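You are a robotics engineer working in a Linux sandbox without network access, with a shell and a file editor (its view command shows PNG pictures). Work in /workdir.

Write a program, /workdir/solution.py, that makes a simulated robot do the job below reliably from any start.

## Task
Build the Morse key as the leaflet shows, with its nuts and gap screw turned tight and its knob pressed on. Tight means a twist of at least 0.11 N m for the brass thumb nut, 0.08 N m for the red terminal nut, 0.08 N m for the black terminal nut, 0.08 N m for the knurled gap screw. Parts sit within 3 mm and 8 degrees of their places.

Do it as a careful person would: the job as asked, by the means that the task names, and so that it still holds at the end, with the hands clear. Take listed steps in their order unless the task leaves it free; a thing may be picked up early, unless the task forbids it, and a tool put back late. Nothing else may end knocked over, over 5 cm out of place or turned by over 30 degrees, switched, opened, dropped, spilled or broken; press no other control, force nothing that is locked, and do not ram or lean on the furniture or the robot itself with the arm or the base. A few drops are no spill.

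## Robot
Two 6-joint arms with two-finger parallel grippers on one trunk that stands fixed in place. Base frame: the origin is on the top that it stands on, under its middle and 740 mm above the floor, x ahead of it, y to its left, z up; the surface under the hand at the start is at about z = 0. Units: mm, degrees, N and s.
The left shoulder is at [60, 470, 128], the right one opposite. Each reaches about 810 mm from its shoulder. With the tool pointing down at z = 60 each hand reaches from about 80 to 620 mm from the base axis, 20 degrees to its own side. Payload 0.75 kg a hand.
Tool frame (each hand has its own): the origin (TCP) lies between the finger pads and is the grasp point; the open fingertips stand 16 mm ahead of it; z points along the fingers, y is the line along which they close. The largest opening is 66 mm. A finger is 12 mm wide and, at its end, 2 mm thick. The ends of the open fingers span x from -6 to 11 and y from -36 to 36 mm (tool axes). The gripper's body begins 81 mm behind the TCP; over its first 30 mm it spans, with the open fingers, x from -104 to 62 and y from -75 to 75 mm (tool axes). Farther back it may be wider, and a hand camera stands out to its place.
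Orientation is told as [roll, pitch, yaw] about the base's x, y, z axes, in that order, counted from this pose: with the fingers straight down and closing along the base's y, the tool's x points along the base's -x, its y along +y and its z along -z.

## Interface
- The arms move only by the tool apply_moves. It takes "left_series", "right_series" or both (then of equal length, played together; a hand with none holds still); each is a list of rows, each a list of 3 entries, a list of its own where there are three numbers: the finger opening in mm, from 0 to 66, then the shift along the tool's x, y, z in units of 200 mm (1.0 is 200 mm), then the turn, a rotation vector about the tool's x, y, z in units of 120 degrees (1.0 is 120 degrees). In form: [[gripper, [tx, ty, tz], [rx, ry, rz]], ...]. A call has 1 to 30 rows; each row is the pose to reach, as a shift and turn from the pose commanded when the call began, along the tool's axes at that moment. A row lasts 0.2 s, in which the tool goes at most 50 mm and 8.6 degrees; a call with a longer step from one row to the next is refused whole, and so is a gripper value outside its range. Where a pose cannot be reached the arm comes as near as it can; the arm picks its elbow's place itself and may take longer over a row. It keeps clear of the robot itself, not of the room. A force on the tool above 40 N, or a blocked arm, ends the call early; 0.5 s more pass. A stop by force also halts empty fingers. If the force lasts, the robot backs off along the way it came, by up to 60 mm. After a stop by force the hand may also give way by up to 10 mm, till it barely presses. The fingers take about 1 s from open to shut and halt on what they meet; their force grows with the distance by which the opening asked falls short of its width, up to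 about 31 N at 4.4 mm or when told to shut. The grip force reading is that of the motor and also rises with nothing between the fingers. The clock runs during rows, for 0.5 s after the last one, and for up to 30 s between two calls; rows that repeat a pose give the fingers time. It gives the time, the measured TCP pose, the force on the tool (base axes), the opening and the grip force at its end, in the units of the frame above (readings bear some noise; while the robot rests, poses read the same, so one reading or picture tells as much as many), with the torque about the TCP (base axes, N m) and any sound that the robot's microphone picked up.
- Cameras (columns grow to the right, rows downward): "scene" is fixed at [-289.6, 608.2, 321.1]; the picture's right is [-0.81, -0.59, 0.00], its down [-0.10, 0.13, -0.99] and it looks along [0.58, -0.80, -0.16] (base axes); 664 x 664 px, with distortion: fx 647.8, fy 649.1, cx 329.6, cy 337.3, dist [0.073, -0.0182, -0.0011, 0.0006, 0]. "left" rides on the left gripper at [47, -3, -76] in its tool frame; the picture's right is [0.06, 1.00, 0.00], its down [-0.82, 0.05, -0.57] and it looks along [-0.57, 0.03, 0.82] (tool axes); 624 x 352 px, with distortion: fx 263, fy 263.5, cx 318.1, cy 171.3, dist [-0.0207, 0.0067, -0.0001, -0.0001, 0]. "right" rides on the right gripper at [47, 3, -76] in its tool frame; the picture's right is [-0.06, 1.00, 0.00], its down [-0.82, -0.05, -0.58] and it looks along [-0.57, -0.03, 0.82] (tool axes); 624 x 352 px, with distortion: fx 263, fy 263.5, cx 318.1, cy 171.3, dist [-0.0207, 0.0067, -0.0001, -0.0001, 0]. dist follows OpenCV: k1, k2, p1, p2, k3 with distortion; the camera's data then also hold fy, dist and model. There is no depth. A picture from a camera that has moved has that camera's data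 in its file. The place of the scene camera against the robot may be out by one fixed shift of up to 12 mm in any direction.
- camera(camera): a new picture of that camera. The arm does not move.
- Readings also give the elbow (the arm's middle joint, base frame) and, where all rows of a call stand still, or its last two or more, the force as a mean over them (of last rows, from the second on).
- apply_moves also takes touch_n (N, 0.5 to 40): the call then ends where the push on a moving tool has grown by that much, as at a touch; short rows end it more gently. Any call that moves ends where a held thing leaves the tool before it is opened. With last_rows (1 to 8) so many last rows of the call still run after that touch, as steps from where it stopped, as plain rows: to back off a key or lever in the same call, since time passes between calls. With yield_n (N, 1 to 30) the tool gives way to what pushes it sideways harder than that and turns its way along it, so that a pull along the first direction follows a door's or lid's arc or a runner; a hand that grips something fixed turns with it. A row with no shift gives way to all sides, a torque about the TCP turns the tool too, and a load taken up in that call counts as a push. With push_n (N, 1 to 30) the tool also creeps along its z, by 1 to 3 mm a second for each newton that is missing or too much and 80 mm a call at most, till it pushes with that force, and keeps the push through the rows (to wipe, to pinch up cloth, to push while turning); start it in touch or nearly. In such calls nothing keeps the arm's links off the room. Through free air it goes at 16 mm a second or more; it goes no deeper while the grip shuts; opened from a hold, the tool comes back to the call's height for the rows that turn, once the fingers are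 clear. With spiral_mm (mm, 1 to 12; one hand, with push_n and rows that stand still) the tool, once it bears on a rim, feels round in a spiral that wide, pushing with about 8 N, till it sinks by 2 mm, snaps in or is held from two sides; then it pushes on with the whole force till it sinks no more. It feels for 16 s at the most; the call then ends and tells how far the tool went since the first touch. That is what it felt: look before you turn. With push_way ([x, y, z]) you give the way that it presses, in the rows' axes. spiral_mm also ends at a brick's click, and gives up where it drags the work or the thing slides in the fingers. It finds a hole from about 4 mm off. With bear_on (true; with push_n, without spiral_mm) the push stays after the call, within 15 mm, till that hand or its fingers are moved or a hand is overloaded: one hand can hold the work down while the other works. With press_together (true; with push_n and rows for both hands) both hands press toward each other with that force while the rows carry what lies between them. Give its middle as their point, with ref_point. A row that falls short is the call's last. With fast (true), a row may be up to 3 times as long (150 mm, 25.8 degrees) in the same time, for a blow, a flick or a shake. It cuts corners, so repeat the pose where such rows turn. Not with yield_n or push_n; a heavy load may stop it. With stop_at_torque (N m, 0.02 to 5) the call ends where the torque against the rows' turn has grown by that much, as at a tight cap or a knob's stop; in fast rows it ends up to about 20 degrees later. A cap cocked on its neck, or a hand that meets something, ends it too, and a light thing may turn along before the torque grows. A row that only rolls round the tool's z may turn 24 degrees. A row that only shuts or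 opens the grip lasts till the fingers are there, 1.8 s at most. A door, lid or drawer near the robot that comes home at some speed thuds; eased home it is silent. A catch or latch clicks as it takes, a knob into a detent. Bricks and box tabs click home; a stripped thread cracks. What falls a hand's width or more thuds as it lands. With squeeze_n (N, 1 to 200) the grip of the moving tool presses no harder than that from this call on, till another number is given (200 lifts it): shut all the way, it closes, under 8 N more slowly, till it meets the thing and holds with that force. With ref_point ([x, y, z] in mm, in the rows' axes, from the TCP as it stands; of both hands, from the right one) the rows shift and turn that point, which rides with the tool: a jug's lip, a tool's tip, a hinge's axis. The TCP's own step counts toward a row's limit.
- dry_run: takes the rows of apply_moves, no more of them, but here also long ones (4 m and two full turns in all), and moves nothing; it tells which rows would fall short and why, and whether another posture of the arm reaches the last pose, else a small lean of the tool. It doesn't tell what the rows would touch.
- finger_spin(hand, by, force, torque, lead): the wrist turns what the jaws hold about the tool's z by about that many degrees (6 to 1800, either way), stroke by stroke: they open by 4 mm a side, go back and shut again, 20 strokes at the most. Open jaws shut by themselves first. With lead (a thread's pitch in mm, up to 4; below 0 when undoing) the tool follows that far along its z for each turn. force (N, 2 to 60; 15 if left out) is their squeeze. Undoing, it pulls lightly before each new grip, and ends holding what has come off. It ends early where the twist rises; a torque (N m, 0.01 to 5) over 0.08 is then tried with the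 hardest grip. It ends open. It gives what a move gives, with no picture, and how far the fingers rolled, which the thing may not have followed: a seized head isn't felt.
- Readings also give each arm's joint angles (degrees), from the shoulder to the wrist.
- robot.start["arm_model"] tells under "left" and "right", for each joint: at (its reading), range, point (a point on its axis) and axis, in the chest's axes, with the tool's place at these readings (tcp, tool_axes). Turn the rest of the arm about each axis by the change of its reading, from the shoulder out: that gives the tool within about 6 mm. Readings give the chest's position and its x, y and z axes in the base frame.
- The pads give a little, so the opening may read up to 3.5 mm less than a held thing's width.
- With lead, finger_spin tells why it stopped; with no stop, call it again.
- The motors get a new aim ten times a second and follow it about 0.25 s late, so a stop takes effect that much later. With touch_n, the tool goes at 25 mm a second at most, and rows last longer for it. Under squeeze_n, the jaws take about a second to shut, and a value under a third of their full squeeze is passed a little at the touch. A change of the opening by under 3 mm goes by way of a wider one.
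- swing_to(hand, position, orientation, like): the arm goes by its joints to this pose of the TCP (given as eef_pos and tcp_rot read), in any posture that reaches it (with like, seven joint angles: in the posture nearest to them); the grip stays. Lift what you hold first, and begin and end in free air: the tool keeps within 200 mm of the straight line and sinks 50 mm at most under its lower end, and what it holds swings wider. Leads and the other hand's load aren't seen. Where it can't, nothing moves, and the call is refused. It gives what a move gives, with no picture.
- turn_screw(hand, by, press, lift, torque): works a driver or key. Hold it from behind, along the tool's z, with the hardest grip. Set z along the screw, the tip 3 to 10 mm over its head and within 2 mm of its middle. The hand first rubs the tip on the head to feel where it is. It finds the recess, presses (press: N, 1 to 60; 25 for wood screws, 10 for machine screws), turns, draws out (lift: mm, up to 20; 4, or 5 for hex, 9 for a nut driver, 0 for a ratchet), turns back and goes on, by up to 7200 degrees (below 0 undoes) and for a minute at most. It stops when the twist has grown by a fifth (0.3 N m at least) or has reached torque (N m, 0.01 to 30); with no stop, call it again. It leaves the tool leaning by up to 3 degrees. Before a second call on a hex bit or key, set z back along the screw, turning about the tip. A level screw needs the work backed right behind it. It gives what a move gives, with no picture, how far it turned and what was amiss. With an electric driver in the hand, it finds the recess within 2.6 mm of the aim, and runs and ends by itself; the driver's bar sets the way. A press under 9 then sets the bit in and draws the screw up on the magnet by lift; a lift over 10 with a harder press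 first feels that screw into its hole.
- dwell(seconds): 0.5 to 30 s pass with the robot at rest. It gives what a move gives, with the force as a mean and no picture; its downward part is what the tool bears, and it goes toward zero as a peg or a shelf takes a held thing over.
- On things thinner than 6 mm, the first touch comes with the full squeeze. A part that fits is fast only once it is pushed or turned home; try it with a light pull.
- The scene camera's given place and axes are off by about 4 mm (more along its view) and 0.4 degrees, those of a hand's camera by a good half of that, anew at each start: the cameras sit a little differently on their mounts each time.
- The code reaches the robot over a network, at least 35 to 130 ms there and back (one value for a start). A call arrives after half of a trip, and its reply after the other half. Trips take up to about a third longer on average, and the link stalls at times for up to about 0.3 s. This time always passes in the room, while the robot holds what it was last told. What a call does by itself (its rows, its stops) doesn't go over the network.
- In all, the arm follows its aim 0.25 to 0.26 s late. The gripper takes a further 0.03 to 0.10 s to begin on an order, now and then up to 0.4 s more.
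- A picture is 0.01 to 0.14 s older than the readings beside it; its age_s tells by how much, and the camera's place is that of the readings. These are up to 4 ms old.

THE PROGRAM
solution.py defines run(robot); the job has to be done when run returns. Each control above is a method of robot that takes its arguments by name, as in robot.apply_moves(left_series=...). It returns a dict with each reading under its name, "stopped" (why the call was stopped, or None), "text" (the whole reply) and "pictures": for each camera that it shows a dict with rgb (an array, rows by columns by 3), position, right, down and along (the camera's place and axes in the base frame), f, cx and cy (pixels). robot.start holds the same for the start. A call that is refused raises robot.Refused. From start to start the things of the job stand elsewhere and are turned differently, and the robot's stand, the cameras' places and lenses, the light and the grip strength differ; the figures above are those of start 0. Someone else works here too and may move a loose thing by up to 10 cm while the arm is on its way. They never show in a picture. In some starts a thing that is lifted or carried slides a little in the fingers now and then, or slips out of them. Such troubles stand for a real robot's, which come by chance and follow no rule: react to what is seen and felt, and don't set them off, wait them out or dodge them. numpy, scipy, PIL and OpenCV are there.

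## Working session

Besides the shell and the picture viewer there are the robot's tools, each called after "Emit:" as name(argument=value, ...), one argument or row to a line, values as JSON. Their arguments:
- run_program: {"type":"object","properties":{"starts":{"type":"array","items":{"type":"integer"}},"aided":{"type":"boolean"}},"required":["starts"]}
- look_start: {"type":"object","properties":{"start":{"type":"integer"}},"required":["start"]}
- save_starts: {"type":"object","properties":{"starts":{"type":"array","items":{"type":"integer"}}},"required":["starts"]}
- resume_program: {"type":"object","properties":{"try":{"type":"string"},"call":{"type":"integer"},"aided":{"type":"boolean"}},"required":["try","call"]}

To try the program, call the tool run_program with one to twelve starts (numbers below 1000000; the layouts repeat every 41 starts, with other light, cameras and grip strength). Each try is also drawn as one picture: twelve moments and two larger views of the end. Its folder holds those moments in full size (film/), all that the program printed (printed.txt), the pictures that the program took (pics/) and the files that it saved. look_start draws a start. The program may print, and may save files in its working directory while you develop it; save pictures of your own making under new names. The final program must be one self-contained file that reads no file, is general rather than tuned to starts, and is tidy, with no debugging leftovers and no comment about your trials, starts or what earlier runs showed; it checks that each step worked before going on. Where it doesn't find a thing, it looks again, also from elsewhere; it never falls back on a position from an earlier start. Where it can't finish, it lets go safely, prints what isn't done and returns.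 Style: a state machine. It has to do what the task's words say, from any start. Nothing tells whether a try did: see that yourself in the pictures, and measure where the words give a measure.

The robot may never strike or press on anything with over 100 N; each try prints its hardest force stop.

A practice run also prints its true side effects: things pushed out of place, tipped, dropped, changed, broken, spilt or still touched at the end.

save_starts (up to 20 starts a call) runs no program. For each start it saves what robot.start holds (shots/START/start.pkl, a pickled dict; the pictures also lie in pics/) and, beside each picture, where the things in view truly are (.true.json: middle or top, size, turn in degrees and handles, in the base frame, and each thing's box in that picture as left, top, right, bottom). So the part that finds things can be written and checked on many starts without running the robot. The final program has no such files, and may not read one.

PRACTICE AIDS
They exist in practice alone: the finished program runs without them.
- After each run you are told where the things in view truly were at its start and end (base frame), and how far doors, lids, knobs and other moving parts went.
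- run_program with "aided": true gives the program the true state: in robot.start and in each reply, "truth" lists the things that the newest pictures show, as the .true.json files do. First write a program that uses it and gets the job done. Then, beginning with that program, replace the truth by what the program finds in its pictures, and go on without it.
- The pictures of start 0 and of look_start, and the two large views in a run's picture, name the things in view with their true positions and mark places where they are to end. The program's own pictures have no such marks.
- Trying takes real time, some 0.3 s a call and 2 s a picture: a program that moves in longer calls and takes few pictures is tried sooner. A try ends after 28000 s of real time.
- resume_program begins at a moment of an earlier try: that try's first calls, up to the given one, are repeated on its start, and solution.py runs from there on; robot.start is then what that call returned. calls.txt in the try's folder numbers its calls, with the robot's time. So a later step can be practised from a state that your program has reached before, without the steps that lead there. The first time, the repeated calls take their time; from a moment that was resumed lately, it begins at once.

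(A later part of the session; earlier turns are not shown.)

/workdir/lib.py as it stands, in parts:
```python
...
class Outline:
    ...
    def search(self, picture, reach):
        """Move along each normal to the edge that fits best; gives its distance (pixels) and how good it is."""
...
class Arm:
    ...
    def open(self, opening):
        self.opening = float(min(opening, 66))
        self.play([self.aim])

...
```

```bash
cd /workdir; cat dv.py; cat src/37_chart.py; cat ed.py sm.sh lg.sh
```

```text
"dev wrapper: logs, overlays, checkpoints"
import sys,os,pickle,time,traceback,zlib
sys.path.insert(0,'/workdir')
import lib
from lib import *
from devrun import Rec,P,U
np.set_printoptions(precision=1,suppress=True,linewidth=200)
KN=dict(stud=stud,spring=spring,thumb=thumb_nut,gap=gap_screw,knob=knob,red=red_nut,black=black_nut,disc=disc,lever=lever,bridge=bridge)
G=dict(rec=None,b=None,outs=[],pic=None,quiet=0)
def log(*a): print(*a,flush=True)
def truth(kind,near):
    T=G['rec'].truth
    if not T: return ''
    T=T['things'] if isinstance(T,dict) else T
    T=[t for t in T if any(k in t['name'] and K is kind for k,K in KN.items()) and 'morse' not in t['name']]
    if not T: return 'true:none'
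    t=min(T,key=lambda t:norm(np.array(t['centre'][:2])-near[:2]));return f"true {t['centre']} z0 {t['foot_top_z'][0]} tilt {t['tilt']} yaw {t['yaw']}"
def flush():
    if G['pic'] is not None:
        n,p=G['pic'];im=cv2.resize(np.uint8(p.rgb.clip(0,255)),None,fx=2,fy=2,interpolation=cv2.INTER_CUBIC)
        for o,c in G['outs']:
            for x,y in o.pixels*2+.5: cv2.circle(im,(int(round(x)),int(round(y))),0,c,-1)
        cv2.imwrite(f'v{n:04d}.jpg',im[...,::-1],[1,92])
    G['pic']=None;G['outs']=[]
def hook(cls,name):
    def deco(f):
        old=getattr(cls,name);setattr(cls,name,lambda *a,**k:f(old,*a,**k))
    return deco
@hook(Rig,'picture')
def _(old,s):
    flush();p=old(s);G['pic']=(G['rec'].n,p);return p
@hook(Rig,'fit_key')
def _(old,s,p,*a):
    at=s.key_in_camera(s.calibration.state);f=old(s,p,*a)
    if f.length: G['outs'].append((f.outline,(0,255,255)))
    G.setdefault('bq',[]).append(f'q{f.quality:.2f} n{f.length:.0f} {offset(at,f.at)[:3]}');return f
@hook(Rig,'learn_key')
def _(old,s,*a):
    G['bq']=[];old(s,*a);log(f'  [{G["rec"].n}] base',G['bq'][0],('-> '+G['bq'][-1]) if f'q{s.key_quality or 0:.2f}'!=G['bq'][0][:5] and s.key_quality else '')
@hook(Arm,'push')
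def _(old,s,f): old(s,f);log(f'  push {f} z {s.hand[2,3]:.1f}',short(s))
@hook(View,'fit')
def _(old,s,shape,*a):
    f=old(s,shape,*a);G['last']=f
    if f.length and not G['quiet']: G['outs'].append((f.outline,(255,0,255)))
    return f
@hook(Part,'seen')
def _(old,s,view,known):
    p=old(s,view,known)
    if not G['quiet']:
        if G.get('cases'): G['cases'][-1]['fits'].append((s.at,s.doubt,p.at,p.score))
        o=inv(G['b'].rig.key)@p.at;c=carry(p.at,[0,0,np.ptp(p.kind.shape.points[:,2])/2])
        log(f'  [{G["rec"].n}] seen s{p.score:.0f} q{G["last"].quality:.2f} d',offset(s.at,p.at)[:5],'c',c,f'tilt {p.tilt:.0f}',('key '+str(o[:3,3])) if abs(o[0,3])<100 and abs(o[1,3])<46 else '',truth(p.kind,c))
    return p
@hook(lib,'identify')
def _(old,view,kind,*a):
    G['quiet']+=1;p,m=old(view,kind,*a);G['quiet']-=1;c=carry(p.at,[0,0,np.ptp(kind.shape.points[:,2])/2])
    log(f'  [{G["rec"].n}] identify {kind.name} s{m:.0f} c',c,f'tilt {p.tilt:.0f} head {heading(p.at[:3,2] if p.tilt>45 else p.at[:3,0]):.0f}',truth(kind,c))
    f=view.fit(*p.body,spread_of([.01]*6),a[-1]);return p,m
@hook(Rig,'follow_lever')
def _(old,s,*a):
    G['last']=None;old(s,*a)
    for st,at in s.built.items():
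        if st.kind is lever: log(f'  lever q{G["last"].quality:.2f} n{G["last"].length:.0f}',at[:3,3],turn_vector(at))
@hook(Planner,'picking')
def _(old,s,part,*a):
    t=time.process_time();arm,grip,op=r=old(s,part,*a)
    if arm: h=part.at@grip;log(f'  plan {arm.side} yaw {heading(-h[:3,0]):.0f} lean {lean_of(h):.0f} grip {lean_of(grip):.0f} open {op:.0f} cost {s.strain(arm,h,op,True):.1f} joints',arm.calibration.angles(arm.side,h).round(),f'{time.process_time()-t:.1f}s')
    return r
@hook(Planner,'dragging')
def _(old,s,part):
    arm,h,way=r=old(s,part)
    if arm: log(f'  DRAG {arm.side} yaw {heading(-h[:3,0]):.0f} lean {lean_of(h):.0f} way',way,'top',carry(h,THUMB));G.setdefault('sb',[]).append(f'{G["rec"].n}:DRAG')
    return r
@hook(Planner,'setting_down')
def _(old,s,arm,kind,grip):
    at=old(s,arm,kind,grip);h=at@grip;log('  set down at',at[:3,3],f'tilt {angle_between(at[:3,2],UP):.0f} lean {lean_of(h):.0f} cost {s.strain(arm,h,kind.width+17,True):.1f}',arm.calibration.angles(arm.side,h).round());return at
def short(a): return f"P{a.pressing:.0f} lead {a.lead:.0f} tilt {norm(offset(a.hand,G.get('goal',a.hand))[3:5]):.1f}"
for nm in('settle','bear_down'):
    @hook(Arm,nm)
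    def _(old,s,hand,point,*a,nm=nm):
        G['goal']=hand;n=G['rec'].n;old(s,hand,point,*a);log(f'  [{G["rec"].n}] {nm} x{G["rec"].n-n} miss',s.miss(hand,point),short(s),f'{s.side[0]}{s.angles[2]:.0f}')
@hook(Arm,'stir')
def _(old,s,h,p,r): old(s,h,p,r);log(f'  stir {r} h {G["b"].height():.1f} miss',s.miss(h,p)[:2],short(s))
@hook(Arm,'shut')
def _(old,s,q): old(s,q);log(f'  [{G["rec"].n}] shut gap {s.gap}')
@hook(Arm,'roll')
def _(old,s,to,*a,**k):
    r=old(s,to,*a,**k)
    if k: log(f'  [{G["rec"].n}] roll {k["stop_at_torque"]} stop {r} at {s.angles[5]:.0f} gap {s.gap} Tz {G["rec"].log[-2 if r else -1][2][s.side+"_wrist_torque"][2]} tips',carry(inv(G['b'].rig.key)@s.hand,TIP))
    return r
@hook(Arm,'note')
def _(old,s,reply):
    for l in reply.get('text','').splitlines():
        if 'heard' in l: log('  ##',l)
    return old(s,reply)
@hook(Builder,'set_back')
def _(old,s,why,*a,**k):
    G.setdefault('sb',[]).append(f'{G["rec"].n}:{why[:46]}');old(s,why,*a,**k)
@hook(lib,'reconsidered')
def _(old,views,part,*a):
    G['quiet']+=1;p=old(views,part,*a);G['quiet']-=1
    if p is not part: log(f'  RECONSIDERED tilt {part.tilt:.0f} -> {p.tilt:.0f} head {heading(p.at[:3,2]):.0f} s{p.score:.0f}')
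    return p
@hook(Rig,'look')
def _(old,s,*a):
    v=old(s,*a);b=G['b'];arm=s.arm
    G.setdefault('cases',[]).append(dict(n=G['rec'].n,state=G.get('state'),shot=len(G['rec'].log)-1,side=arm.side,bal=arm.balance,cam=v.camera,gap=arm.gap,tool=v.own[0][1],key=s.key,hand=arm.hand,
        step=STEPS.index(b.step),built=[(STEPS.index(k),at) for k,at in s.built.items()],truth=G['rec'].truth,fits=[],held=b.held is not None,fastened=b.fastened))
    return v
def now(): return next((r['time'] for _,_,r in reversed(G['rec'].log) if r.get('time') is not None),0)
def start_no(): return int(os.getcwd().split('start')[-1].split('_')[0].split('/')[0])
def toss(b):
    "let the held part fall on the way to its seat"
    rig,arm=b.rig,b.rig.arm;rng=np.random.default_rng(G['rec'].n);here=rig.aloft(arm.hand,TRAVEL_HEIGHT);way=(rig.seat(b.step)-here)[:3,3]*[1,1,0]
    a=shifted(here,way*rng.uniform(0,.4));arm.move(here,a);arm.opening=min(arm.gap+12,66.)
    arm.play(arm.chain.line(arm.aim,arm.calibration.angles(arm.side,shifted(a,unit(way)*45)),15.),rests=1);log('  TOSSED at',a[:3,3].round());G.setdefault('sb',[]).append(f'{G["rec"].n}:TOSS')
    return State.RECOVER
def final(rec):
    T=rec.truth;T=(T['things'] if isinstance(T,dict) else T) or []
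    return T
def main(robot,resume=None,patch=None,until=None,tosses=(),most=None):
    tosses=list(tosses)
    if most: Builder.MOST_STATES=most
    out=sys.stdout;sys.stdout=open('log.txt','w');rec=G['rec']=Rec(robot,resume[1] if resume else 0);trail=[]
    try:
        if resume:
            u=U(open(f'/workdir/runs/{resume[0]}/ck_{resume[1]}.pkl','rb'));u.robot=rec;b,state=u.load();b.refused=robot.Refused
            for k,v in dict(fumbles=0,drags=0,unsure=[]).items(): b.__dict__.setdefault(k,v)
            b.rig.sounds=[]
            for a in b.rig.arms: a.sounds=b.rig.sounds
        else: b,state=Builder(rec),State.SURVEY
        G['b']=b
        if patch: state=patch(b,state) or state
        while state is not State.DONE:
            name=b.step.kind.name if b.todo else '-'
            log(f'[{rec.n}] t={now():.0f} {name}: {state.name}');trail.append(name.split()[0][:3].upper()+':' if state is State.SEEK and b.states==0 else '');trail.append(state.name[:3].lower()+' ' if state.name not in('NEXT',) else '')
            if state.name in('SEEK','INSERT','TIGHTEN','SET_DOWN','CHECK') and b.planner:
                keep=b.shots,b.refused;b.shots,b.refused=[],None;save(b,state,rec.n);b.shots,b.refused=keep
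            if state is State.SURVEY or state is State.CHART: pass
            G['state']=state.name
            if state is State.INSERT and STEPS.index(b.step) in tosses:
                tosses.remove(STEPS.index(b.step))
                try: state=toss(b)
                except (Halted,b.refused): state=State.RECOVER
                continue
            state=b.advance(state)
            if state is State.SEEK and trail[-1]=='cha ': log('  sightings',{k.name[:9]:[(round(s,2),*a[:2,3].astype(int).tolist()) for s,a in v[:2]] for k,v in b.sightings.items()})
            if until and until(b,state): break
    except Exception: traceback.print_exc(file=sys.stdout);traceback.print_exc(file=out)
    finally:
        flush();sys.stdout=out
        for _,_,r in rec.log[1:]: r.pop('truth',None) if 'pictures' not in r else None
        rec.save();pickle.dump(G.get('cases',[]),open('cases.pkl','wb'));txt=''.join(trail).replace('see gra ins che ','ok ').replace('tig che ','T ')+f' t={now():.0f} cpu={time.process_time():.0f} left {len(b.todo)}'
        open('sum.txt','w').write(txt+'\n  '+' | '.join(G.get('sb',[]))+'\n');print(f'left {len(b.todo)}')
class PP(P):
    def persistent_id(s,o):
        if isinstance(o,Rec): return 'robot'
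        if isinstance(o,Step): return ('step',STEPS.index(o))
        if isinstance(o,Kind): return ('kind',[k for k,v in vars(lib).items() if v is o][0])
def persistent_load(s,i): return s.robot if i=='robot' else STEPS[i[1]] if i[0]=='step' else getattr(lib,i[1])
U.persistent_load=persistent_load
def save(b,state,n):
    ch=b.rig.chart;PP(open(f'ck_{n}.pkl','wb')).dump((b,state))
def probe(tag):
    "a picture only for its truth"
    b=G['b']
    if not G.get('probe') or G.get('state')!='INSERT' or STEPS.index(b.step) not in G['probe'] or b.held is None: return
    arm=b.rig.arm;arm.snap();T={t['name']:t for t in final(G['rec'])};base=T.get('key base')
    if not base: return
    M=inv(level_pose((*base['centre'][:2],9),base['yaw']));me=inv(b.rig.key)@arm.hand@b.held.at
    out=[f"{n[-6:]} {carry(M,t['centre'])} tilt {t['tilt']} z {t['foot_top_z']}" for n,t in T.items() if n=='key lever' or any(k in n and K is b.step.kind for k,K in KN.items()) and norm(np.array(t['centre'][:2])-b.rig.seat(b.step)[:2,3])<20]
    log(f'    TRUE {tag}',' | '.join(out),'| me',carry(me,[0,0,np.ptp(b.step.kind.shape.points[:,2])/2]),'tip',me[:3,3],'seat',(inv(b.rig.key)@b.rig.seat(b.step))[:2,3])
for nm in('settle','bear_down','stir'):
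    @hook(Arm,nm)
    def _(old,s,*a,nm=nm): old(s,*a);probe(nm)


# ------------------------------------------------------------------ the table from above

CELL = 2.0
TABLE_AREA = (10, -540), (690, 540)


def patch(size, yaw=0.0):
    """A round or oblong patch as a table of cells."""
    span = int(np.hypot(*size) / 2 / CELL) + 1
    along, across = np.abs(np.tensordot(turn([0, 0, -yaw])[:2, :2], np.mgrid[-span:span + 1, -span:span + 1] * CELL, 1))
    outside = np.hypot(along, across) - size[0] / 2 if size[0] == size[1] else np.maximum(along - size[0] / 2, across - size[1] / 2)
    return np.float32(np.clip(0.5 - outside / CELL, 0, 1))


def morphed(table, operation, radius):
    size = 2 * int(radius / CELL) + 1
    return cv2.morphologyEx(np.float32(table), operation, cv2.getStructuringElement(cv2.MORPH_ELLIPSE, (size, size)))


def covers(kind, at, place, margin):
    """Whether a part at this level pose stands on that place, seen from above."""
    return bool(np.all(np.abs(carry(inv(at), place)[:2]) < np.array(kind.size) / 2 + margin))


class Grid:
    """A rectangle of the table in square cells, in which parts are sought."""

    def __init__(self, low, high):
        self.low = np.array(low[:2], float)
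        self.count = np.round((np.array(high[:2]) - self.low) / CELL).astype(int)
        self.places = np.float32(np.moveaxis(np.indices(self.count), 0, -1) * CELL + self.low)

    def cells(self, points):
        cells = np.clip(np.round((np.asarray(points)[..., :2] - self.low) / CELL), 0, self.count - 1).astype(int)
        return cells[..., 0], cells[..., 1]

    def blend(self, views, tables, height):
        """The mean of what the views' tables hold at this height, and where any of them sees."""
        points = np.dstack([self.places, np.full(self.count, height, np.float32)])
        sums = 0
        for view, table in zip(views, tables):
            weight = (300 ** 2 / np.square(points - view.camera[:3, 3]).sum(axis=2)) ** 2
            sums = sums + weight[..., None] * view.sample(np.dstack([table, np.ones_like(view.clear)]) * view.clear[..., None], points)
        return np.float32(sums[..., :-1] / np.maximum(sums[..., -1:], 1e-6)), sums[..., -1] > 0.02

    @staticmethod
    def evidence(view, kind, known):
        """For each pixel: the chance that it shows such a part, and that it shows what such a part may stand on."""
        shows = view.picture.shows
        if kind is plate:
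            return np.dstack([shows[..., [BLACK, BRASS, RED]].sum(axis=2), shows[..., GREEN]])
        own = shows[..., kind.stuff]
        if kind.stuff == STEEL:
            own = np.maximum(own, 0.6 * view.picture.odd)
        if kind.stuff in (BRASS, STEEL):
            own = np.maximum(own, 0.7 * view.picture.glare)
        if kind.stuff == BLUE:
            own = view.picture.bluish
        key = view.cover(known, 1)
        taken = view.cover(known, 2, without=None if kind.stuff == BLACK else PLATE)
        return np.dstack([own * ~taken, np.maximum(shows[..., GREEN] + shows[..., TABLE], key)])

    def find(self, views, kind, known=(), count=10, height=None):
        """The likeliest places of such a part, apart from the known things, as (score, level pose of its patch)."""
        height = height or BOARD_TOP / 2 + kind.stand + kind.level
        shown, seen = self.blend(views, [self.evidence(view, kind, known) for view in views], height)
        layers = np.float32(np.dstack([shown, np.ones(self.count)]) * seen[..., None])
        yaws, scores = np.arange(0, 1 if kind.round else 180, 6), []
        for yaw in yaws:
            patches = [patch(np.add(kind.size, more), yaw) for more in (-2, 4, 12, 32)]
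            inner, close, rim, far = (cv2.filter2D(layers, -1, kernel, borderType=cv2.BORDER_CONSTANT) for kernel in patches)
            rim, far = rim - close, far - rim
            score = inner[..., 0] / np.maximum(inner[..., 2], 0.7 * patches[0].sum()) - 1.5 * rim[..., 0] / (rim[..., 2] + 1)
            scores.append(score * np.clip(2.5 * far[..., 1] / (far[..., 2] + 1) - 0.25, 0, 1))
        scores, yaws = np.max(scores, axis=0), yaws[np.argmax(scores, axis=0)]
        found = []
        while len(found) < count and scores.max() > 0.12:
            cell = np.unravel_index(scores.argmax(), scores.shape)
            found.append((float(scores[cell]), level_pose([*self.places[cell], height], yaws[cell])))
            scores[np.linalg.norm(self.places - self.places[cell], axis=2) < 0.55 * kind.size[0] + 8] = 0
        return found


def share_out(found, needed):
    """Let the surest sightings claim their places; a sighting on a place that another part claims counts less."""
    claims = []
    for score, kind, at in sorted(((score + kind.size[0] / 400, kind, at) for kind in found for score, at in found[kind]), key=lambda s: -s[0]):
        free = not any(covers(other, there, at[:3, 3], 5) for other, there in claims)
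        if free and sum(other is kind for other, _ in claims) < needed[kind]:
            claims.append((kind, at))
    return {kind: sorted(((score - 0.5 * any(covers(other, there, at[:3, 3], 5) for other, there in claims if there is not at), at)
                          for score, at in found[kind]), key=lambda s: -s[0]) for kind in found}


def depth_in(mask):
    return CELL * cv2.distanceTransform(np.uint8(mask), cv2.DIST_L2, 5)


class Chart(Grid):
    """The table as the survey shows it: the board, mounds for the big things around it, and the small clutter."""

    def __init__(self, views):
        super().__init__(*TABLE_AREA)
        shown, seen = self.blend(views, [view.picture.shows[..., [GREEN, TABLE]] for view in views], BOARD_TOP)
        _, labels, sizes, _ = cv2.connectedComponentsWithStats(np.uint8(morphed(shown[..., 0] > 0.5, cv2.MORPH_OPEN, 8)))
        board = np.zeros(self.count, np.uint8)
        if len(sizes) > 1:
            green = np.argwhere(labels == 1 + sizes[1:, cv2.CC_STAT_AREA].argmax())[:, ::-1]
            cv2.fillConvexPoly(board, np.int32(16 * cv2.boxPoints(cv2.minAreaRect(np.float32(green)))), 1, shift=4)
        self.inside = depth_in(board) - depth_in(1 - board) + BOARD_RIM
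        self.floor = np.float32(BOARD_TOP * (self.inside > 0))
        self.clutter = np.zeros(self.count, np.float32)
        self.note_clutter(shown, seen)
        big = morphed((self.clutter > 0.5) & (self.inside < -8), cv2.MORPH_OPEN, 20)
        self.ground = np.maximum(self.floor, np.minimum(1.8 * depth_in(morphed(big, cv2.MORPH_CLOSE, 44)), 160))
        self.reliefs = []

    def note_clutter(self, shown, seen):
        bare = np.where(self.inside > 0, shown[..., 0], shown[..., 1])
        clutter = morphed(seen & (bare < 0.4) & (np.abs(self.inside) > 6), cv2.MORPH_OPEN, 2)
        self.clutter[seen] = cv2.GaussianBlur(clutter, (0, 0), 1.3)[seen]

    def refresh(self, view, part):
        """Take in what a near view shows around a part."""
        bare = np.maximum(view.picture.shows[..., [GREEN, TABLE]], view.cover([part.body], 4)[..., None])
        shown, seen = self.blend([view], [bare], self.floor[self.cells(part.at[:3, 3])] + 8)
        self.note_clutter(shown, seen & (np.linalg.norm(self.places - part.at[:2, 3], axis=2) < 90))

    def stamp(self, kind, at):
        """Count the place of a part as clutter, however little it stands out."""
        self.clutter[np.linalg.norm(self.places - at[:2, 3], axis=2) < kind.size[1] / 2 + 2] = 1

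    def may_hold(self, place):
        """Whether a part could lie here: within reach, and not amid some big thing."""
        return norm(place[:2]) < 615 and self.ground[self.cells(place)] < 75

    def raise_bodies(self, bodies):
        """Work out how high things stand, with these (shape, pose) pairs among them."""
        relief = self.ground.copy()
        for points in sorted((carry(at, solid.points) for shape, at in bodies for solid in shape.solids), key=lambda p: p[:, 2].max()):
            corners = cv2.convexHull(np.int32(16 * (points[:, :2] - self.low)[:, ::-1] / CELL))
            cv2.fillConvexPoly(relief, corners, float(points[:, 2].max()), shift=4)
        self.reliefs = np.array([morphed(np.maximum(relief, self.ground), cv2.MORPH_DILATE, radius) for radius in (0, 4, 10)])

    def depths(self, points):
        """How deep these points dip into things, and into things made wider by 4 and by 10 mm."""
        rows, columns = self.cells(points)
        return (self.reliefs[:, rows, columns] - points[:, 2]).max(axis=1).clip(0)

    def crowding(self, points):
        """From 0 to 2: how much these points stand among clutter."""
        cells = self.cells(points)
        low = np.clip((self.floor[cells] + 38 - points[:, 2]) / 10, 0, 1)
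        return (self.clutter[cells] * low).max() + (self.clutter[cells] * low).sum() / (low.sum() + 1)
import glob
def sub(old,new,n=1):
    hits=[f for f in sorted(glob.glob('/workdir/src/*.py'))+['/workdir/dv.py'] if old in open(f).read()]
    assert len(hits)==1,(hits,old[:70]);t=open(hits[0]).read();assert n is None or t.count(old)==n,(t.count(old),old[:70]);open(hits[0],'w').write(t.replace(old,new))
def func(file,name,new,indent='    '):
    "replace a whole def (with decorators kept) by new text"
    f=glob.glob(f'/workdir/src/{file}*.py')[0];L=open(f).read().split('\n');a=[i for i,l in enumerate(L) if l.startswith(f'{indent}def {name}(')];assert len(a)==1,(name,a);a=a[0];b=a+1
    while b<len(L) and (not L[b].strip() or L[b].startswith(indent+' ')): b+=1
    while not L[b-1].strip(): b-=1
    if not new.strip(): b+=1
    L[a:b]=new.strip('\n').split('\n') if new.strip() else [];open(f,'w').write('\n'.join(L))
#!/bin/bash
for d in /workdir/runs/$1*; do echo -n "${d##*start}: "; head -1 $d/sum.txt | sed -E 's/sur cal cha //; s/[A-Z]{3}:ok (T |pre che )?([A-Z]{3}:|fin)/\2/g; s/[A-Z]{3}:ok (T |pre che )?([A-Z]{3}:|fin)/\2/g; s/[A-Z]{3}:ok (T |pre che )?([A-Z]{3}:|fin)/\2/g' | cut -c1-${W:-330}; tail -1 $d/sum.txt | sed -E "s/not at the place where it was seen/NP/g; s/a move ended early \(//g; s/it isn't between the fingers/NBF/g; s/ \| /|/g" | cut -c1-${W:-330} | grep -v '^ *$'; done
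#!/bin/bash
# lg.sh RUN FROM TO : log lines between two call numbers
awk -v a=$2 -v b=$3 '{ if (match($0,/^ *\[[0-9]+\]/)) { s=substr($0,RSTART,RLENGTH); gsub(/[^0-9]/,"",s); n=s+0 } if (n>=a && n<=b) print }' /workdir/runs/$1/log.txt | grep -v -E "${4:-^$}" | sed -E 's/  +/ /g; s/\[ /[/g; s/\.0([],])/\1/g; s/ d \[[^]]*\]//' | cut -c1-${W:-150} | head -${N:-60}
```

```bash
cd /workdir; ls runs | sed 's/_start.*//' | uniq -c | tr '\n' ' '; cat stirs.py; cat src/60_rig.py
```

```text
      1 004       1 005       2 006       1 007       1 008       1 009       1 010       1 011       1 012       1 013       1 014       1 015       1 016       1 017       1 018       1 019       1 020       1 021       1 022       1 023       1 024       2 025      10 026       2 027       2 028      12 029       8 030       6 031       1 032       1 033       8 034       4 035 import glob,sys,re,collections
R=collections.defaultdict(list)
for f in sorted(glob.glob(f'/workdir/runs/{sys.argv[1]}/log.txt')):
    cur=None
    for l in open(f):
        m=re.match(r'\[\d+\] t=\d+ (.*): (\w+)',l)
        if m:
            if cur and cur[2]: R[cur[0]].append(f'{cur[1]}{cur[3]}')
            cur=[m[1],0,False,''] if m[2]=='INSERT' else None
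        elif cur:
            if l.startswith('  stir'): cur[1]+=1
            if 'bear_down x' in l: cur[2]=True
            if "didn't go in" in l: cur[3]='!'
for k,v in R.items(): print(k,' '.join(v))


# ------------------------------------------------------------------ the robot and what it knows

# The lanes along which the table is surveyed: distance from the middle, yaw toward it, height and far end.
LANES = ((190, 0, 230, 420), (100, 0, 165, 490), (290, 15, 165, 490), (190, -30, 190, 470))
TRAVEL_HEIGHT = 140.0


def board_pixels(rgb):
    colours = rgb[::3, ::3].reshape(-1, 3).astype(float)
    light, red, yellow = tone(colours).T
    return colours[(light > 5.0) & (red < -0.05) & (red > -0.17) & (np.abs(yellow - 0.04) < 0.06)]


class Rig:
    """Both arms with their cameras, and the key as far as it is built."""

    def __init__(self, robot):
        start, sides = robot.start, ("left", "right")
        mounts = {side: inv(read_tool(start, side)) @ read_camera(start["pictures"][side]) for side in sides}
        self.calibration = Calibration({side: Chain(start, side) for side in sides}, mounts)
        self.sounds = []
        self.arms = [Arm(robot, side, self.calibration, self.sounds) for side in sides]
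        self.parked = set()
        self.chart = None
        self.built = {}
        self.key_quality = 0.0

    @property
    def key(self):
        return self.calibration.key()

    @property
    def snapped(self):
        """Whether a snap was heard, and no pop after it."""
        return "snap" in "".join(self.sounds).rpartition("pop")[2]

    def known(self, without=None):
        """The key's base and the parts on it as (shape, pose) pairs."""
        return [(BASE, self.key)] + [(step.kind.shape, self.key @ at) for step, at in self.built.items() if step.kind is not without]

    # moving

    def aloft(self, hand, height):
        """The pose raised to that height at least, and till the working hand clears what is under it."""
        dip = self.chart.depths(outline_of(hand, 66))[2] if self.chart else 0
        return self.arm.over(hand, max(height, hand[2, 3] + min(dip, 100)))

    def travel(self, hand, gap=None):
        """Take the working hand to a pose by way of a height at which it clears everything."""
        if gap is not None:
            self.arm.opening = float(min(gap, 66))
        self.arm.lower_to(self.aloft(self.arm.hand, TRAVEL_HEIGHT), self.aloft(hand, TRAVEL_HEIGHT), hand)

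    def park(self, arm):
        if arm not in self.parked:
            place = arm.chain.shoulder * [1, 0.75, 1] + [280, 0, 140]
            arm.move(arm.over(arm.hand, 200), pose(place, hand_axes(0)))
            self.parked.add(arm)

    def use(self, arm):
        """Make this the working arm, with the other out of its way."""
        for other in self.arms:
            if other is not arm:
                self.arm = other
                self.park(other)
        self.arm = arm
        self.parked.discard(arm)
        return arm

    def nearest(self, place):
        return min(self.arms, key=lambda arm: norm((place - arm.chain.shoulder)[:2]))

    # looking

    def view(self, arm, picture, angles, gap):
        tool = inv(self.calibration.mount(arm.side))
        return View(picture, self.calibration.camera(arm.side, angles), [(shape, tool) for shape in finger_pair(gap)])

    def sweep(self, aside, yaw, height, far):
        """Pictures of the whole table, with all that view() needs to place them."""
        shots, working = [], self.arm
        for arm in sorted(self.arms, key=lambda arm: (arm is working and self.chart is not None, -abs(arm.hand[1, 3]))):
            side, own = np.sign(arm.chain.shoulder[1]), []
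            self.use(arm)
            arm.opening = 66.0 if arm.opening else 0.0
            for x, pitch in np.linspace((125, 23), (far, -14), 7):
                station = pose((x, side * aside, height), hand_axes(-side * yaw, pitch))
                arm.move(self.aloft(arm.hand, height - 15), self.aloft(station, height))
                own.append((arm.snap(), arm.angles, arm.gap))
            green = np.vstack([board_pixels(shot["rgb"]) for shot, _, _ in own])
            if len(green) > 200 and self.chart is None:
                arm.balance = BOARD_COLOUR / np.median(green, axis=0)
            shots += [(arm, Picture(shot, arm.balance), angles, gap) for shot, angles, gap in own]
        return shots

    def picture(self):
        return Picture(self.arm.snap(), self.arm.balance)

    def learn_fingers(self, picture):
        """The fingers in a picture tell how the camera sits on the hand."""
        def predict(state):
            return inv(self.calibration.mount(self.arm.side, state))

        tool, spread = self.calibration.expect(self.arm.side, predict)
        wedges, roots = finger_pair(self.arm.gap)
        fit = Fit(picture, wedges, tool, spread, [(roots, tool)], lambda points: points[:, 2] > -22)
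        if fit.quality > 0.4:
            self.calibration.learn(self.arm.side, predict, fit)

    def key_in_camera(self, state):
        return inv(self.calibration.camera(self.arm.side, self.arm.angles, state)) @ self.calibration.key(state)

    def fit_key(self, picture, carried=(), slid=0.0):
        view = self.view(self.arm, picture, self.arm.angles, self.arm.gap)
        at, spread = self.calibration.expect(self.arm.side, self.key_in_camera)
        spread = spread + spread_of(slid * np.array([1, 1, 0, 0, 0, 0.6]), at[:3, :3])
        return Fit(picture, BASE, at, spread, view.own + view.framed(self.known()[1:] + list(carried)))

    def learn_key(self, picture, carried=()):
        """The base in a picture tells where it stands and where the hand truly is."""
        fit = self.fit_key(picture, carried)
        for slid in (4.0, 12.0) if fit.length > 500 else ():
            if fit.quality < 0.4:
                moved = self.fit_key(picture, carried, slid)
                if moved.quality > max(0.4, 1.4 * fit.quality):
                    fit = moved
                    self.calibration.loosen_key(slid)
        self.key_quality = fit.quality if fit.length > 200 else None
        if fit.length > 200 and fit.quality > 0.33:
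            self.calibration.learn(self.arm.side, self.key_in_camera, fit)

    def look(self, carried=()):
        picture = self.picture()
        self.learn_key(picture, carried)
        return self.view(self.arm, picture, self.arm.angles, self.arm.gap)

    def calibrate(self, arm, rough):
        """Look at the base with three turns of the wrist; tells whether it was seen. A rough pose may be end for end."""
        middle = (self.key if rough is None else rough)[:3, 3]
        self.use(arm)
        qualities = []
        for aside, height, gap in ((-55, 180, 66), (25, 150, 30), (-115, 130, 30)):
            yaw = heading(middle - arm.chain.shoulder) - aside * np.sign(arm.chain.shoulder[1])
            arm.opening = float(gap) if arm.opening else 0.0
            arm.move(arm.over(pose(middle + height * UP - 15 * turn([0, 0, yaw])[:, 0], hand_axes(yaw)), 0))
            picture = self.picture()
            self.learn_fingers(picture)
            if rough is not None:
                self.calibration.place_key(max((rough, rough @ level_pose((0, 0, 0), 180)), key=lambda key: self.try_key(picture, key)))
                rough = None
            self.learn_key(picture)
            qualities.append(self.key_quality or 0)
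        return np.median(qualities) > 0.33

    def try_key(self, picture, key):
        self.calibration.place_key(key)
        return self.fit_key(picture).score

    def seat(self, step):
        """The pose in which a part ends. The lever has play, so its hole and its pin are taken as last seen."""
        place = np.array(step.seat, float)
        for other, at in self.built.items():
            if step.on_lever and other.kind is lever:
                place[:2] = carry(at, place - other.seat)[:2]
        return self.key @ level_pose(place, step.yaw)

    def follow_lever(self, view, carried=()):
        for step in self.built:
            if step.kind is lever:
                fit = view.fit(LEVER, self.seat(step), spread_of([0.4, 0.8, 0.4, 0.7, 0.7, 1.5], self.key), self.known(lever) + list(carried))
                if fit.quality > 0.25 and fit.length > 200:
                    self.built[step] = inv(self.key) @ fit.place
```

```bash
cd /workdir; cat src/25_models.py; W=200 N=80 ./lg.sh 035_start209 459 520
```

```text
def finger_pair(gap):
    """Both fingers in the tool's frame: the two wedges that end in the tips, and all that they hide."""
    def level(xs, ys, z, side):
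        return [(x, side * (y + gap / 2), z) for x in xs for y in ys]

    wedges, roots = [], []
    for side in (-1, 1):
        knee = level((-16.4, 17.9), (3.9, 15.0), -26, side)
        wedges.append(Solid(level((-1.5, 8.3), (-0.2, 1.75), 15.6, side) + knee, FINGER, False))
        roots.append(Solid(knee + level((-20.8, 20.7), (4.5, 19), -38, side), FINGER, False))
        roots.append(Solid(level((-19.8, 19.7), (4.5, 18), -35, side) + level((-22.8, 25.2), (5, 21), -43, side)
                           + level((-26.8, 27.2), (6, 22), -62, side), FINGER, False))
    return Shape(*wedges), Shape(*roots)


def base_shape():
    """The key's base; x runs from the terminals to the contact ring, z up from the board."""
    solids = [block((-100, 100), (-46, 46), (2.9, 22), BLACK, 3.7, 3.5),
              rod(10.5, 22, 23.7, RED, (-84, -32), creases=False),
              rod(4.8, 22, 28.7, BRASS, (-52, 0), sides=16),
              post(3.0, 22, 30.7, BRASS, (24, 0)),
              turned([(9.75, 22), (9.75, 25.9), (8.75, 26.9)], BRASS, (56, 0), creases=False)]
    for side in (-1, 1):
        solids += [block((-28, -4), sorted((9 * side, 36.9 * side)), (22, 47.4), BRASS),
                   post(2.35, 47.4, 67, BRASS, (-16, 28 * side)),
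                   rod(6.95, 23.7, 27.5, BRASS, (-84, 32 * side), sides=6, axes=turn([0, 0, 30])),
                   post(2.5, 27.5, 39.8, BRASS, (-84, 32 * side))]
    return Shape(*solids)


BOARD_TOP, BOARD_RIM = 9.0, 4.0
TRUNK = Shape(rod(52, 0, 55, BLACK), rod(38, 0, 100, BLACK), rod(28, 0, 500, BLACK))
BASE = base_shape()
PLATE = BASE.solids[0]
SPRING = Shape(rod(6.25, 0, 13.6, BLUE, creases=False))
STUD = Shape(rod(6.5, 0, 11, MIRROR, creases=False), rod(2.5, 11, 13, STEEL, sides=12, creases=False),
             mark(6.5, 11, STEEL), mark(6.5, 0, STEEL))
LEVER = Shape(block((-73, 72.7), (-6.1, 6.1), (0, 10), BRASS, 3.5),
              block((-31.6, -20.4), (-8.2, 8.2), (0, 10.02), BRASS, creases=False),
              rod(2.5, -17.4, 17.4, STEEL, (-26, 0, 9), sides=12, axes=turn([90, 0, 0]), creases=False),
              block((-28.3, -23.7), (-8.2, 8.2), (10, 10.1), STEEL, creases=False),
              post(3.0, 10, 26.2, STEEL, (61, 0)), mark(2.8, 10, at=(-62, 0)))
BRIDGE = Shape(block((-38, 38), (-12, 12), (0, 6.5), BRASS, 5), mark(2.9, 6.5, at=(28, 0)), mark(2.9, 6.5, at=(-28, 0)))
THUMB_NUT = Shape(rod(7.1, 0, 3.5, MIRROR, creases=False), rod(9.3, 3.5, 13.5, MIRROR, creases=False),
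                  mark(9.3, 13.5, BRASS), mark(3.2, 13.55), mark(9.3, 3.5, BRASS), mark(7.1, 0, BRASS), mark(3.2, -0.05))
GAP_SCREW = Shape(rod(2.5, 0, 18, MIRROR, sides=12, creases=False), rod(4, 18, 21, MIRROR, sides=12, creases=False),
                  rod(8.7, 21, 31.8, MIRROR, creases=False), mark(8.7, 31.8, STEEL), mark(8.7, 21, STEEL))
DISC = Shape(rod(22, 0, 3.8, BLACK, sides=36, creases=False))
KNOB = Shape(rod(8.8, 0, 15.3, BLACK, creases=False),
             turned([(13.5, 15.3), (14.5, 20.8), (14.5, 21.9), (12, 25.5), (3, 28)], BLACK, creases=False))
KNOB_HEIGHT = KNOB.points[:, 2].max()
BLACK_NUT, RED_NUT = (Shape(turned([(8.95, 0), (8.95, 12.4), (7.4, 16.8)], stuff, creases=False), mark(3.0, 0))
                      for stuff in (BLACK, RED))
[459] t=670 gap screw: INSERT
 [461] base q0.56 n721 [0. 0. -0.2] 
 lever q0.60 n422 [9.7 0.9 35.9] [-0.2 0. 0.5]
 [461] seen s18 q0.41 c [348.1 -6.2 86.7] tilt 1 key [-50.3 -1.2 61.7] true [348, -9, 87] z0 71.0 tilt 1 yaw -162.0
 [461] seen s22 q0.44 c [348.1 -6.7 86.5] tilt 3 key [-49.2 -1.3 61.6] true [348, -9, 87] z0 71.0 tilt 1 yaw -162.0
 [463] base q0.62 n784 [0.1 0.3 0.1] 
 lever q0.62 n405 [9.5 0.8 35.9] [-0.2 -0.1 0.4]
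 [463] seen s19 q0.40 c [348.6 -5. 86.3] tilt 1 key [-51.7 -0.7 61.4] true [348, -7, 87] z0 71.0 tilt 2 yaw -162.0
 [463] seen s18 q0.40 c [348.6 -5. 86.2] tilt 1 key [-51.6 -0.7 61.3] true [348, -7, 87] z0 71.0 tilt 2 yaw -162.0
 [465] settle x2 miss [0.2 0.8 1. ] P-2 lead -6 tilt 1.3 r61
 TRUE settle lever [9. 1. 49.] tilt 0 z [45, 72] | screw [-53. 0. 69.] tilt 2 z [62, 95] | me [-51.9 0.2 68.6] tip [-51.6 0.1 52.7] seat [-52.4 0.3]
 [467] base q0.59 n797 [-0.1 0. 0.2] 
 lever q0.64 n409 [9.4 0.8 35.8] [-0.2 -0. 0.4]
 [467] seen s12 q0.33 c [349.6 -5. 77.8] tilt 1 key [-51.6 0.2 52.9] true [349, -7, 78] z0 62.0 tilt 2 yaw -163.0
 [467] seen s13 q0.34 c [349.6 -5. 77.9] tilt 2 key [-51.5 0.2 53. ] true [349, -7, 78] z0 62.0 tilt 2 yaw -163.0
 [470] settle x3 miss [-0. 0.5 2.8] P-1 lead -8 tilt 1.3 r62
 TRUE settle lever [9. 1. 49.] tilt 0 z [45, 72] | screw [-53. 0. 62.] tilt 2 z [55, 88] | me [-52.4 0.5 61.8] tip [-52.1 0.3 45.9] seat [-52.5 0.3]
 [474] bear_down x3 miss [-0.1 -0.6 2.2] P-2 lead -4 tilt 0.9 r63
 TRUE bear_down lever [8. 1. 51.] tilt 3 z [42, 77] | screw [-54. 0. 60.] tilt 2 z [53, 86] | me [-53.4 0.5 59.5] tip [-53.2 0.4 43.5] seat [-52.5 0.3]
 [476] bear_down x1 miss [-0.2 -0.8 -8.3] P3 lead -2 tilt 0.9 r63
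 TRUE bear_down lever [8. 1. 51.] tilt 5 z [41, 80] | screw [-54. 1. 59.] tilt 2 z [51, 84] | me [-53.6 0.6 58.7] tip [-53.4 0.5 42.7] seat [-52.5 0.3]
 stir 0.9 h 41.8 miss [-0.6 -0.7] P6 lead -3 tilt 0.7
 TRUE stir lever [8. 1. 52.] tilt 6 z [40, 81] | screw [-55. 1. 58.] tilt 2 z [51, 83] | me [-53.4 0.9 57.7] tip [-53.3 0.9 41.8] seat [-52.5 0.3]
 [479] bear_down x0 miss [-0.6 -0.7 -7.4] P6 lead -3 tilt 0.7 r63
 TRUE bear_down lever [8. 1. 52.] tilt 6 z [40, 81] | screw [-55. 1. 58.] tilt 2 z [51, 83] | me [-53.4 0.9 57.7] tip [-53.3 0.9 41.8] seat [-52.5 0.3]
 stir 1.5 h 41.8 miss [-0.6 -0.5] P6 lead -3 tilt 0.7
 TRUE stir lever [8. 1. 52.] tilt 6 z [40, 81] | screw [-54. 1. 58.] tilt 2 z [51, 83] | me [-53.2 0.9 57.7] tip [-53.1 0.9 41.8] seat [-52.5 0.3]
 [482] bear_down x0 miss [-0.6 -0.5 -7.4] P6 lead -3 tilt 0.7 r63
 TRUE bear_down lever [8. 1. 52.] tilt 6 z [40, 81] | screw [-54. 1. 58.] tilt 2 z [51, 83] | me [-53.2 0.9 57.7] tip [-53.1 0.9 41.8] seat [-52.5 0.3]
 stir 2.1 h 41.9 miss [0.2 0.9] P3 lead -3 tilt 1.0
 TRUE stir lever [8. 1. 52.] tilt 6 z [40, 81] | screw [-53. 0. 58.] tilt 2 z [51, 84] | me [-51.9 0.2 57.8] tip [-51.7 0.1 41.9] seat [-52.5 0.3]
 [486] bear_down x1 miss [-0.2 0.4 -7.3] P6 lead -0 tilt 0.9 r63
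 TRUE bear_down lever [8. 1. 52.] tilt 6 z [40, 81] | screw [-54. 0. 58.] tilt 2 z [51, 83] | me [-52.4 0.6 57.7] tip [-52.1 0.5 41.7] seat [-52.5 0.3]
 stir 2.7 h 41.0 miss [0.2 -0.4] P5 lead -1 tilt 0.9
 TRUE stir lever [8. 1. 52.] tilt 6 z [40, 81] | screw [-54. 0. 58.] tilt 1 z [51, 83] | me [-53.2 0.2 57. ] tip [-52.9 0.1 41. ] seat [-52.5 0.3]
 [489] bear_down x0 miss [0.2 -0.4 -6.6] P5 lead -1 tilt 0.9 r63
 TRUE bear_down lever [8. 1. 52.] tilt 6 z [40, 81] | screw [-54. 0. 58.] tilt 1 z [51, 83] | me [-53.2 0.2 57. ] tip [-52.9 0.1 41. ] seat [-52.5 0.3]
 stir 3.4 h 40.4 miss [-0.9 0.7] P4 lead -1 tilt 0.8
 TRUE stir lever [8. 1. 52.] tilt 6 z [40, 81] | screw [-54. 1. 58.] tilt 5 z [50, 84] | me [-52. 1.3 56.3] tip [-51.8 1.2 40.4] seat [-52.5 0.3]
 [492] bear_down x0 miss [-0.9 0.7 -6. ] P4 lead -1 tilt 0.8 r64
 TRUE bear_down lever [8. 1. 52.] tilt 6 z [40, 81] | screw [-54. 1. 58.] tilt 5 z [50, 84] | me [-52. 1.3 56.3] tip [-51.8 1.2 40.4] seat [-52.5 0.3]
 push -2 z 86.8 P-3 lead -11 tilt 0.7
[496] t=703 gap screw: CHECK
 [497] base q0.67 n932 [0.5 -0.2 0.1] 
 lever q0.57 n418 [9.5 0.5 35.8] [-0.2 -0. -0. ]
 [497] seen s-8 q0.08 c [346. -5.8 59.6] tilt 5 key [-51.7 -2.2 34.8] true [350, -18, 64] z0 46.0 tilt 54 yaw -168.0
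 [497] seen s-1 q0.20 c [350.7 -14.1 59.5] tilt 20 key [-48.5 1.1 35.6] true [350, -18, 64] z0 46.0 tilt 54 yaw -168.0
 [499] base q0.70 n1033 [0.6 0.3 0.2] 
 lever q0.39 n274 [9.6 0.4 36. ] [0.2 -0.3 -0.2]
 [500] base q0.73 n953 [0. 0. -0.1] 
 lever q0.39 n274 [9.6 0.3 36. ] [0.2 -0.3 -0.2]
 [500] seen s-8 q0.09 c [352.4 -5.8 60.1] tilt 3 key [-51.2 1.9 35.2] true [350, -18, 64] z0 46.0 tilt 54 yaw -168.0
 [500] seen s1 q0.21 c [349.8 -16.3 62.4] tilt 14 key [-43.8 1.3 37.9] true [350, -18, 64] z0 46.0 tilt 54 yaw -168.0
 [503] base q0.50 n1045 [0.1 0.4 -0.3] 
 lever q0.44 n405 [9.7 0.2 35.9] [-0.2 -0.3 0.1]
 [504] base q0.51 n1051 [-0. 0.1 -0.1] 
 lever q0.43 n405 [9.8 0.2 35.9] [-0.3 -0.3 0.1]
 [504] seen s-10 q0.06 c [349.1 -7.1 60. ] tilt 3 key [-50.3 -0.8 35.1] true [350, -18, 64] z0 46.0 tilt 54 yaw -168.0
 [504] seen s0 q0.22 c [350.4 -16.4 60.7] tilt 17 key [-44.2 -2.2 36.6] true [350, -18, 64] z0 46.0 tilt 54 yaw -168.0
gap screw: it didn't stay in its place
```

```bash
cd /workdir; cat > hs.py <<'E'
import glob,sys,re,collections
"final height over slides_to at the end of each INSERT"
R=collections.defaultdict(list)
for f in sorted(glob.glob('/workdir/runs/0[23]*/log.txt')):
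    if f.split('/')[3]<'026': continue
    cur=None
    for l in open(f):
        m=re.match(r'\[\d+\] t=\d+ (.*): (\w+)',l)
        if m:
            if cur and cur[1] is not None: R[cur[0]].append((cur[1],cur[2]))
            cur=[m[1],None,''] if m[2]=='INSERT' else None
        elif cur:
            k=re.search(r'bear_down x\d+ miss \[(.*?)\]',l)
            if k: cur[1]=-float(k[1].split()[2])
            if "didn't go in" in l: cur[2]='!'
for k,v in R.items(): print(k,' '.join(f'{a:.1f}{b}' for a,b in sorted(v)))
E
python3 hs.py | cut -c1-700; cat devrun.py | head -60
```

```text
coil spring -2.4 -2.0 -1.9 -1.7 -1.4 -1.2 -1.1 -1.1 -1.1 -1.0 -0.9 -0.8 -0.7 -0.5 -0.4 -0.4 -0.2 0.0 0.1 0.2 0.2 0.2 0.3 0.3 0.5 0.6 1.0 1.2 1.5 1.5 2.7 3.5
contact stud -1.0 -0.9 -0.9 -0.8 -0.7 -0.5 -0.4 -0.1 -0.1 -0.1 0.1 0.2 0.2 0.3 0.4 0.4 0.5 0.6 0.6 0.6 0.6 0.7 0.7 0.9 1.0 1.6 1.9 3.9! 3.9!
lever -1.1 -1.0 -0.9 -0.9 -0.8 -0.6 -0.4 -0.2 -0.2 0.2 0.6 0.6 0.6 0.7 0.7 1.0 1.3 1.3 1.7 1.8 2.0 2.5 2.6 2.7 2.9 4.1 4.1 4.1 6.2 7.5! 8.0! 8.5!
bridge -0.8 -0.6 -0.4 -0.4 -0.4! -0.2 -0.2 -0.2 -0.0 0.0 0.1 0.2 0.8 1.0 1.0 1.1 1.4 1.8 1.8 2.0 2.3 2.4 2.8 2.9 4.2
brass thumb nut -2.6 -2.1 -1.9 -1.8 -1.8 -1.6! -1.5 -1.5 -1.5 -1.4 -1.3 -1.2 -1.1 -1.0 -0.9 -0.8 -0.8 -0.8 -0.7 -0.6 -0.6 -0.5 -0.4 -0.4 -0.2 -0.2 -0.2 -0.2 -0.1 -0.0 -0.0 0.1 0.1 0.1 0.2 0.3 0.3 0.5 0.6 0.8 0.8 2.0 2.6 4.5 6.3!
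gap screw -3.2 -3.1 -3.0 -2.6 -2.6 -2.6 -2.5 -2.2 -2.1 -1.9 -1.9 -1.7 -1.5 0.4 1.1 1.6 1.7 5.2 6.0
finger disc -1.6 -1.5 -1.5 -1.4 -1.3 -1.2 -1.2 -1.1 -1.0 -1.0 -1.0 -0.8 0.4 13.1!
knob -3.4 0.6 1.2 1.3 1.6 1.6 1.9 2.0 2.0 2.0 2.4 2.7
black terminal nut -0.7 0.4 0.5 0.6 0.6 0.8 0.8 1.1 1.1 2.0 7.7!
red terminal nut -1.1 0.3 0.6 1.0 1.1 1.2 1.5 1.6 1.9 2.8
"dev helpers: recording robot, checkpoints"
import pickle,os,sys,time,numpy as np
np.set_printoptions(precision=2,suppress=True,linewidth=170)
class Rec:
    def __init__(s,robot,n=0): s.r=robot;s.start=robot.start;s.Refused=robot.Refused;s.log=[('start',{},robot.start)];s.n=n;s.truth=robot.start.get('truth')
    def __getattr__(s,name):
        if name.startswith('__'): raise AttributeError(name)
        f=getattr(s.r,name)
        def call(**k):
            s.n+=1
            r=f(**k);s.log.append((name,k,dict(r,pictures={c:{a:b for a,b in p.items() if a!='rgb'} for c,p in r['pictures'].items()}) if r.get('pictures') else r))
            if r.get('truth'): s.truth=r['truth']
            return r
        return call
    def save(s): pickle.dump(s.log,open('log.pkl','wb'))
class P(pickle.Pickler):
    def persistent_id(s,o): return 'robot' if isinstance(o,Rec) else None
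class U(pickle.Unpickler):
    def persistent_load(s,i): return s.robot
def checkpoint(obj,rec,tag=''):
    P(open(f'ck_{rec.n}.pkl','wb')).dump(obj);print(f'[ck {rec.n} {tag} t={rec.log[-1][2].get("time")}]')
def restore(path,rec):
    u=U(open(path,'rb'));u.robot=rec;return u.load()

def load_log(run,upto=10**9):
    import cv2,glob
    L=pickle.load(open(f'/workdir/runs/{run}/log.pkl','rb'))
    files=sorted(glob.glob(f'/workdir/runs/{run}/pics/*.png'),key=lambda f:int(f.split('/')[-1].split('_')[0]));files=[f for f in files if not f.split('/')[-1].startswith('000')]
    k=0
    for n,(nm,_,r) in enumerate(L):
        for c,p in (r.get('pictures') or {}).items():
            if n==0: p.setdefault('file',f'/workdir/runs/{run}/pics/000_{c}.png')
            elif k<len(files): p['file']=files[k];k+=1
    return L
def rgb_of(p):
    import cv2
    return p['rgb'] if 'rgb' in p else cv2.imread(p['file'])[...,::-1].copy()
class Replay:
    "gives the logged replies in order"
    class Refused(Exception): pass
    class End(BaseException): pass
    def __init__(s,L,n=0): s.L=L;s.n=n;s.start=L[0][2];s.truth=None
    def __getattr__(s,name):
        if name.startswith('__'): raise AttributeError(name)
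        def call(**k):
            s.n+=1
            if s.n>=len(s.L) or s.L[s.n][0]!=name: raise s.End()
            r=s.L[s.n][2];s.truth=r.get('truth') or s.truth
            return dict(r,pictures={c:dict(p,rgb=rgb_of(p)) for c,p in r['pictures'].items()}) if r.get('pictures') else r
        return call
```

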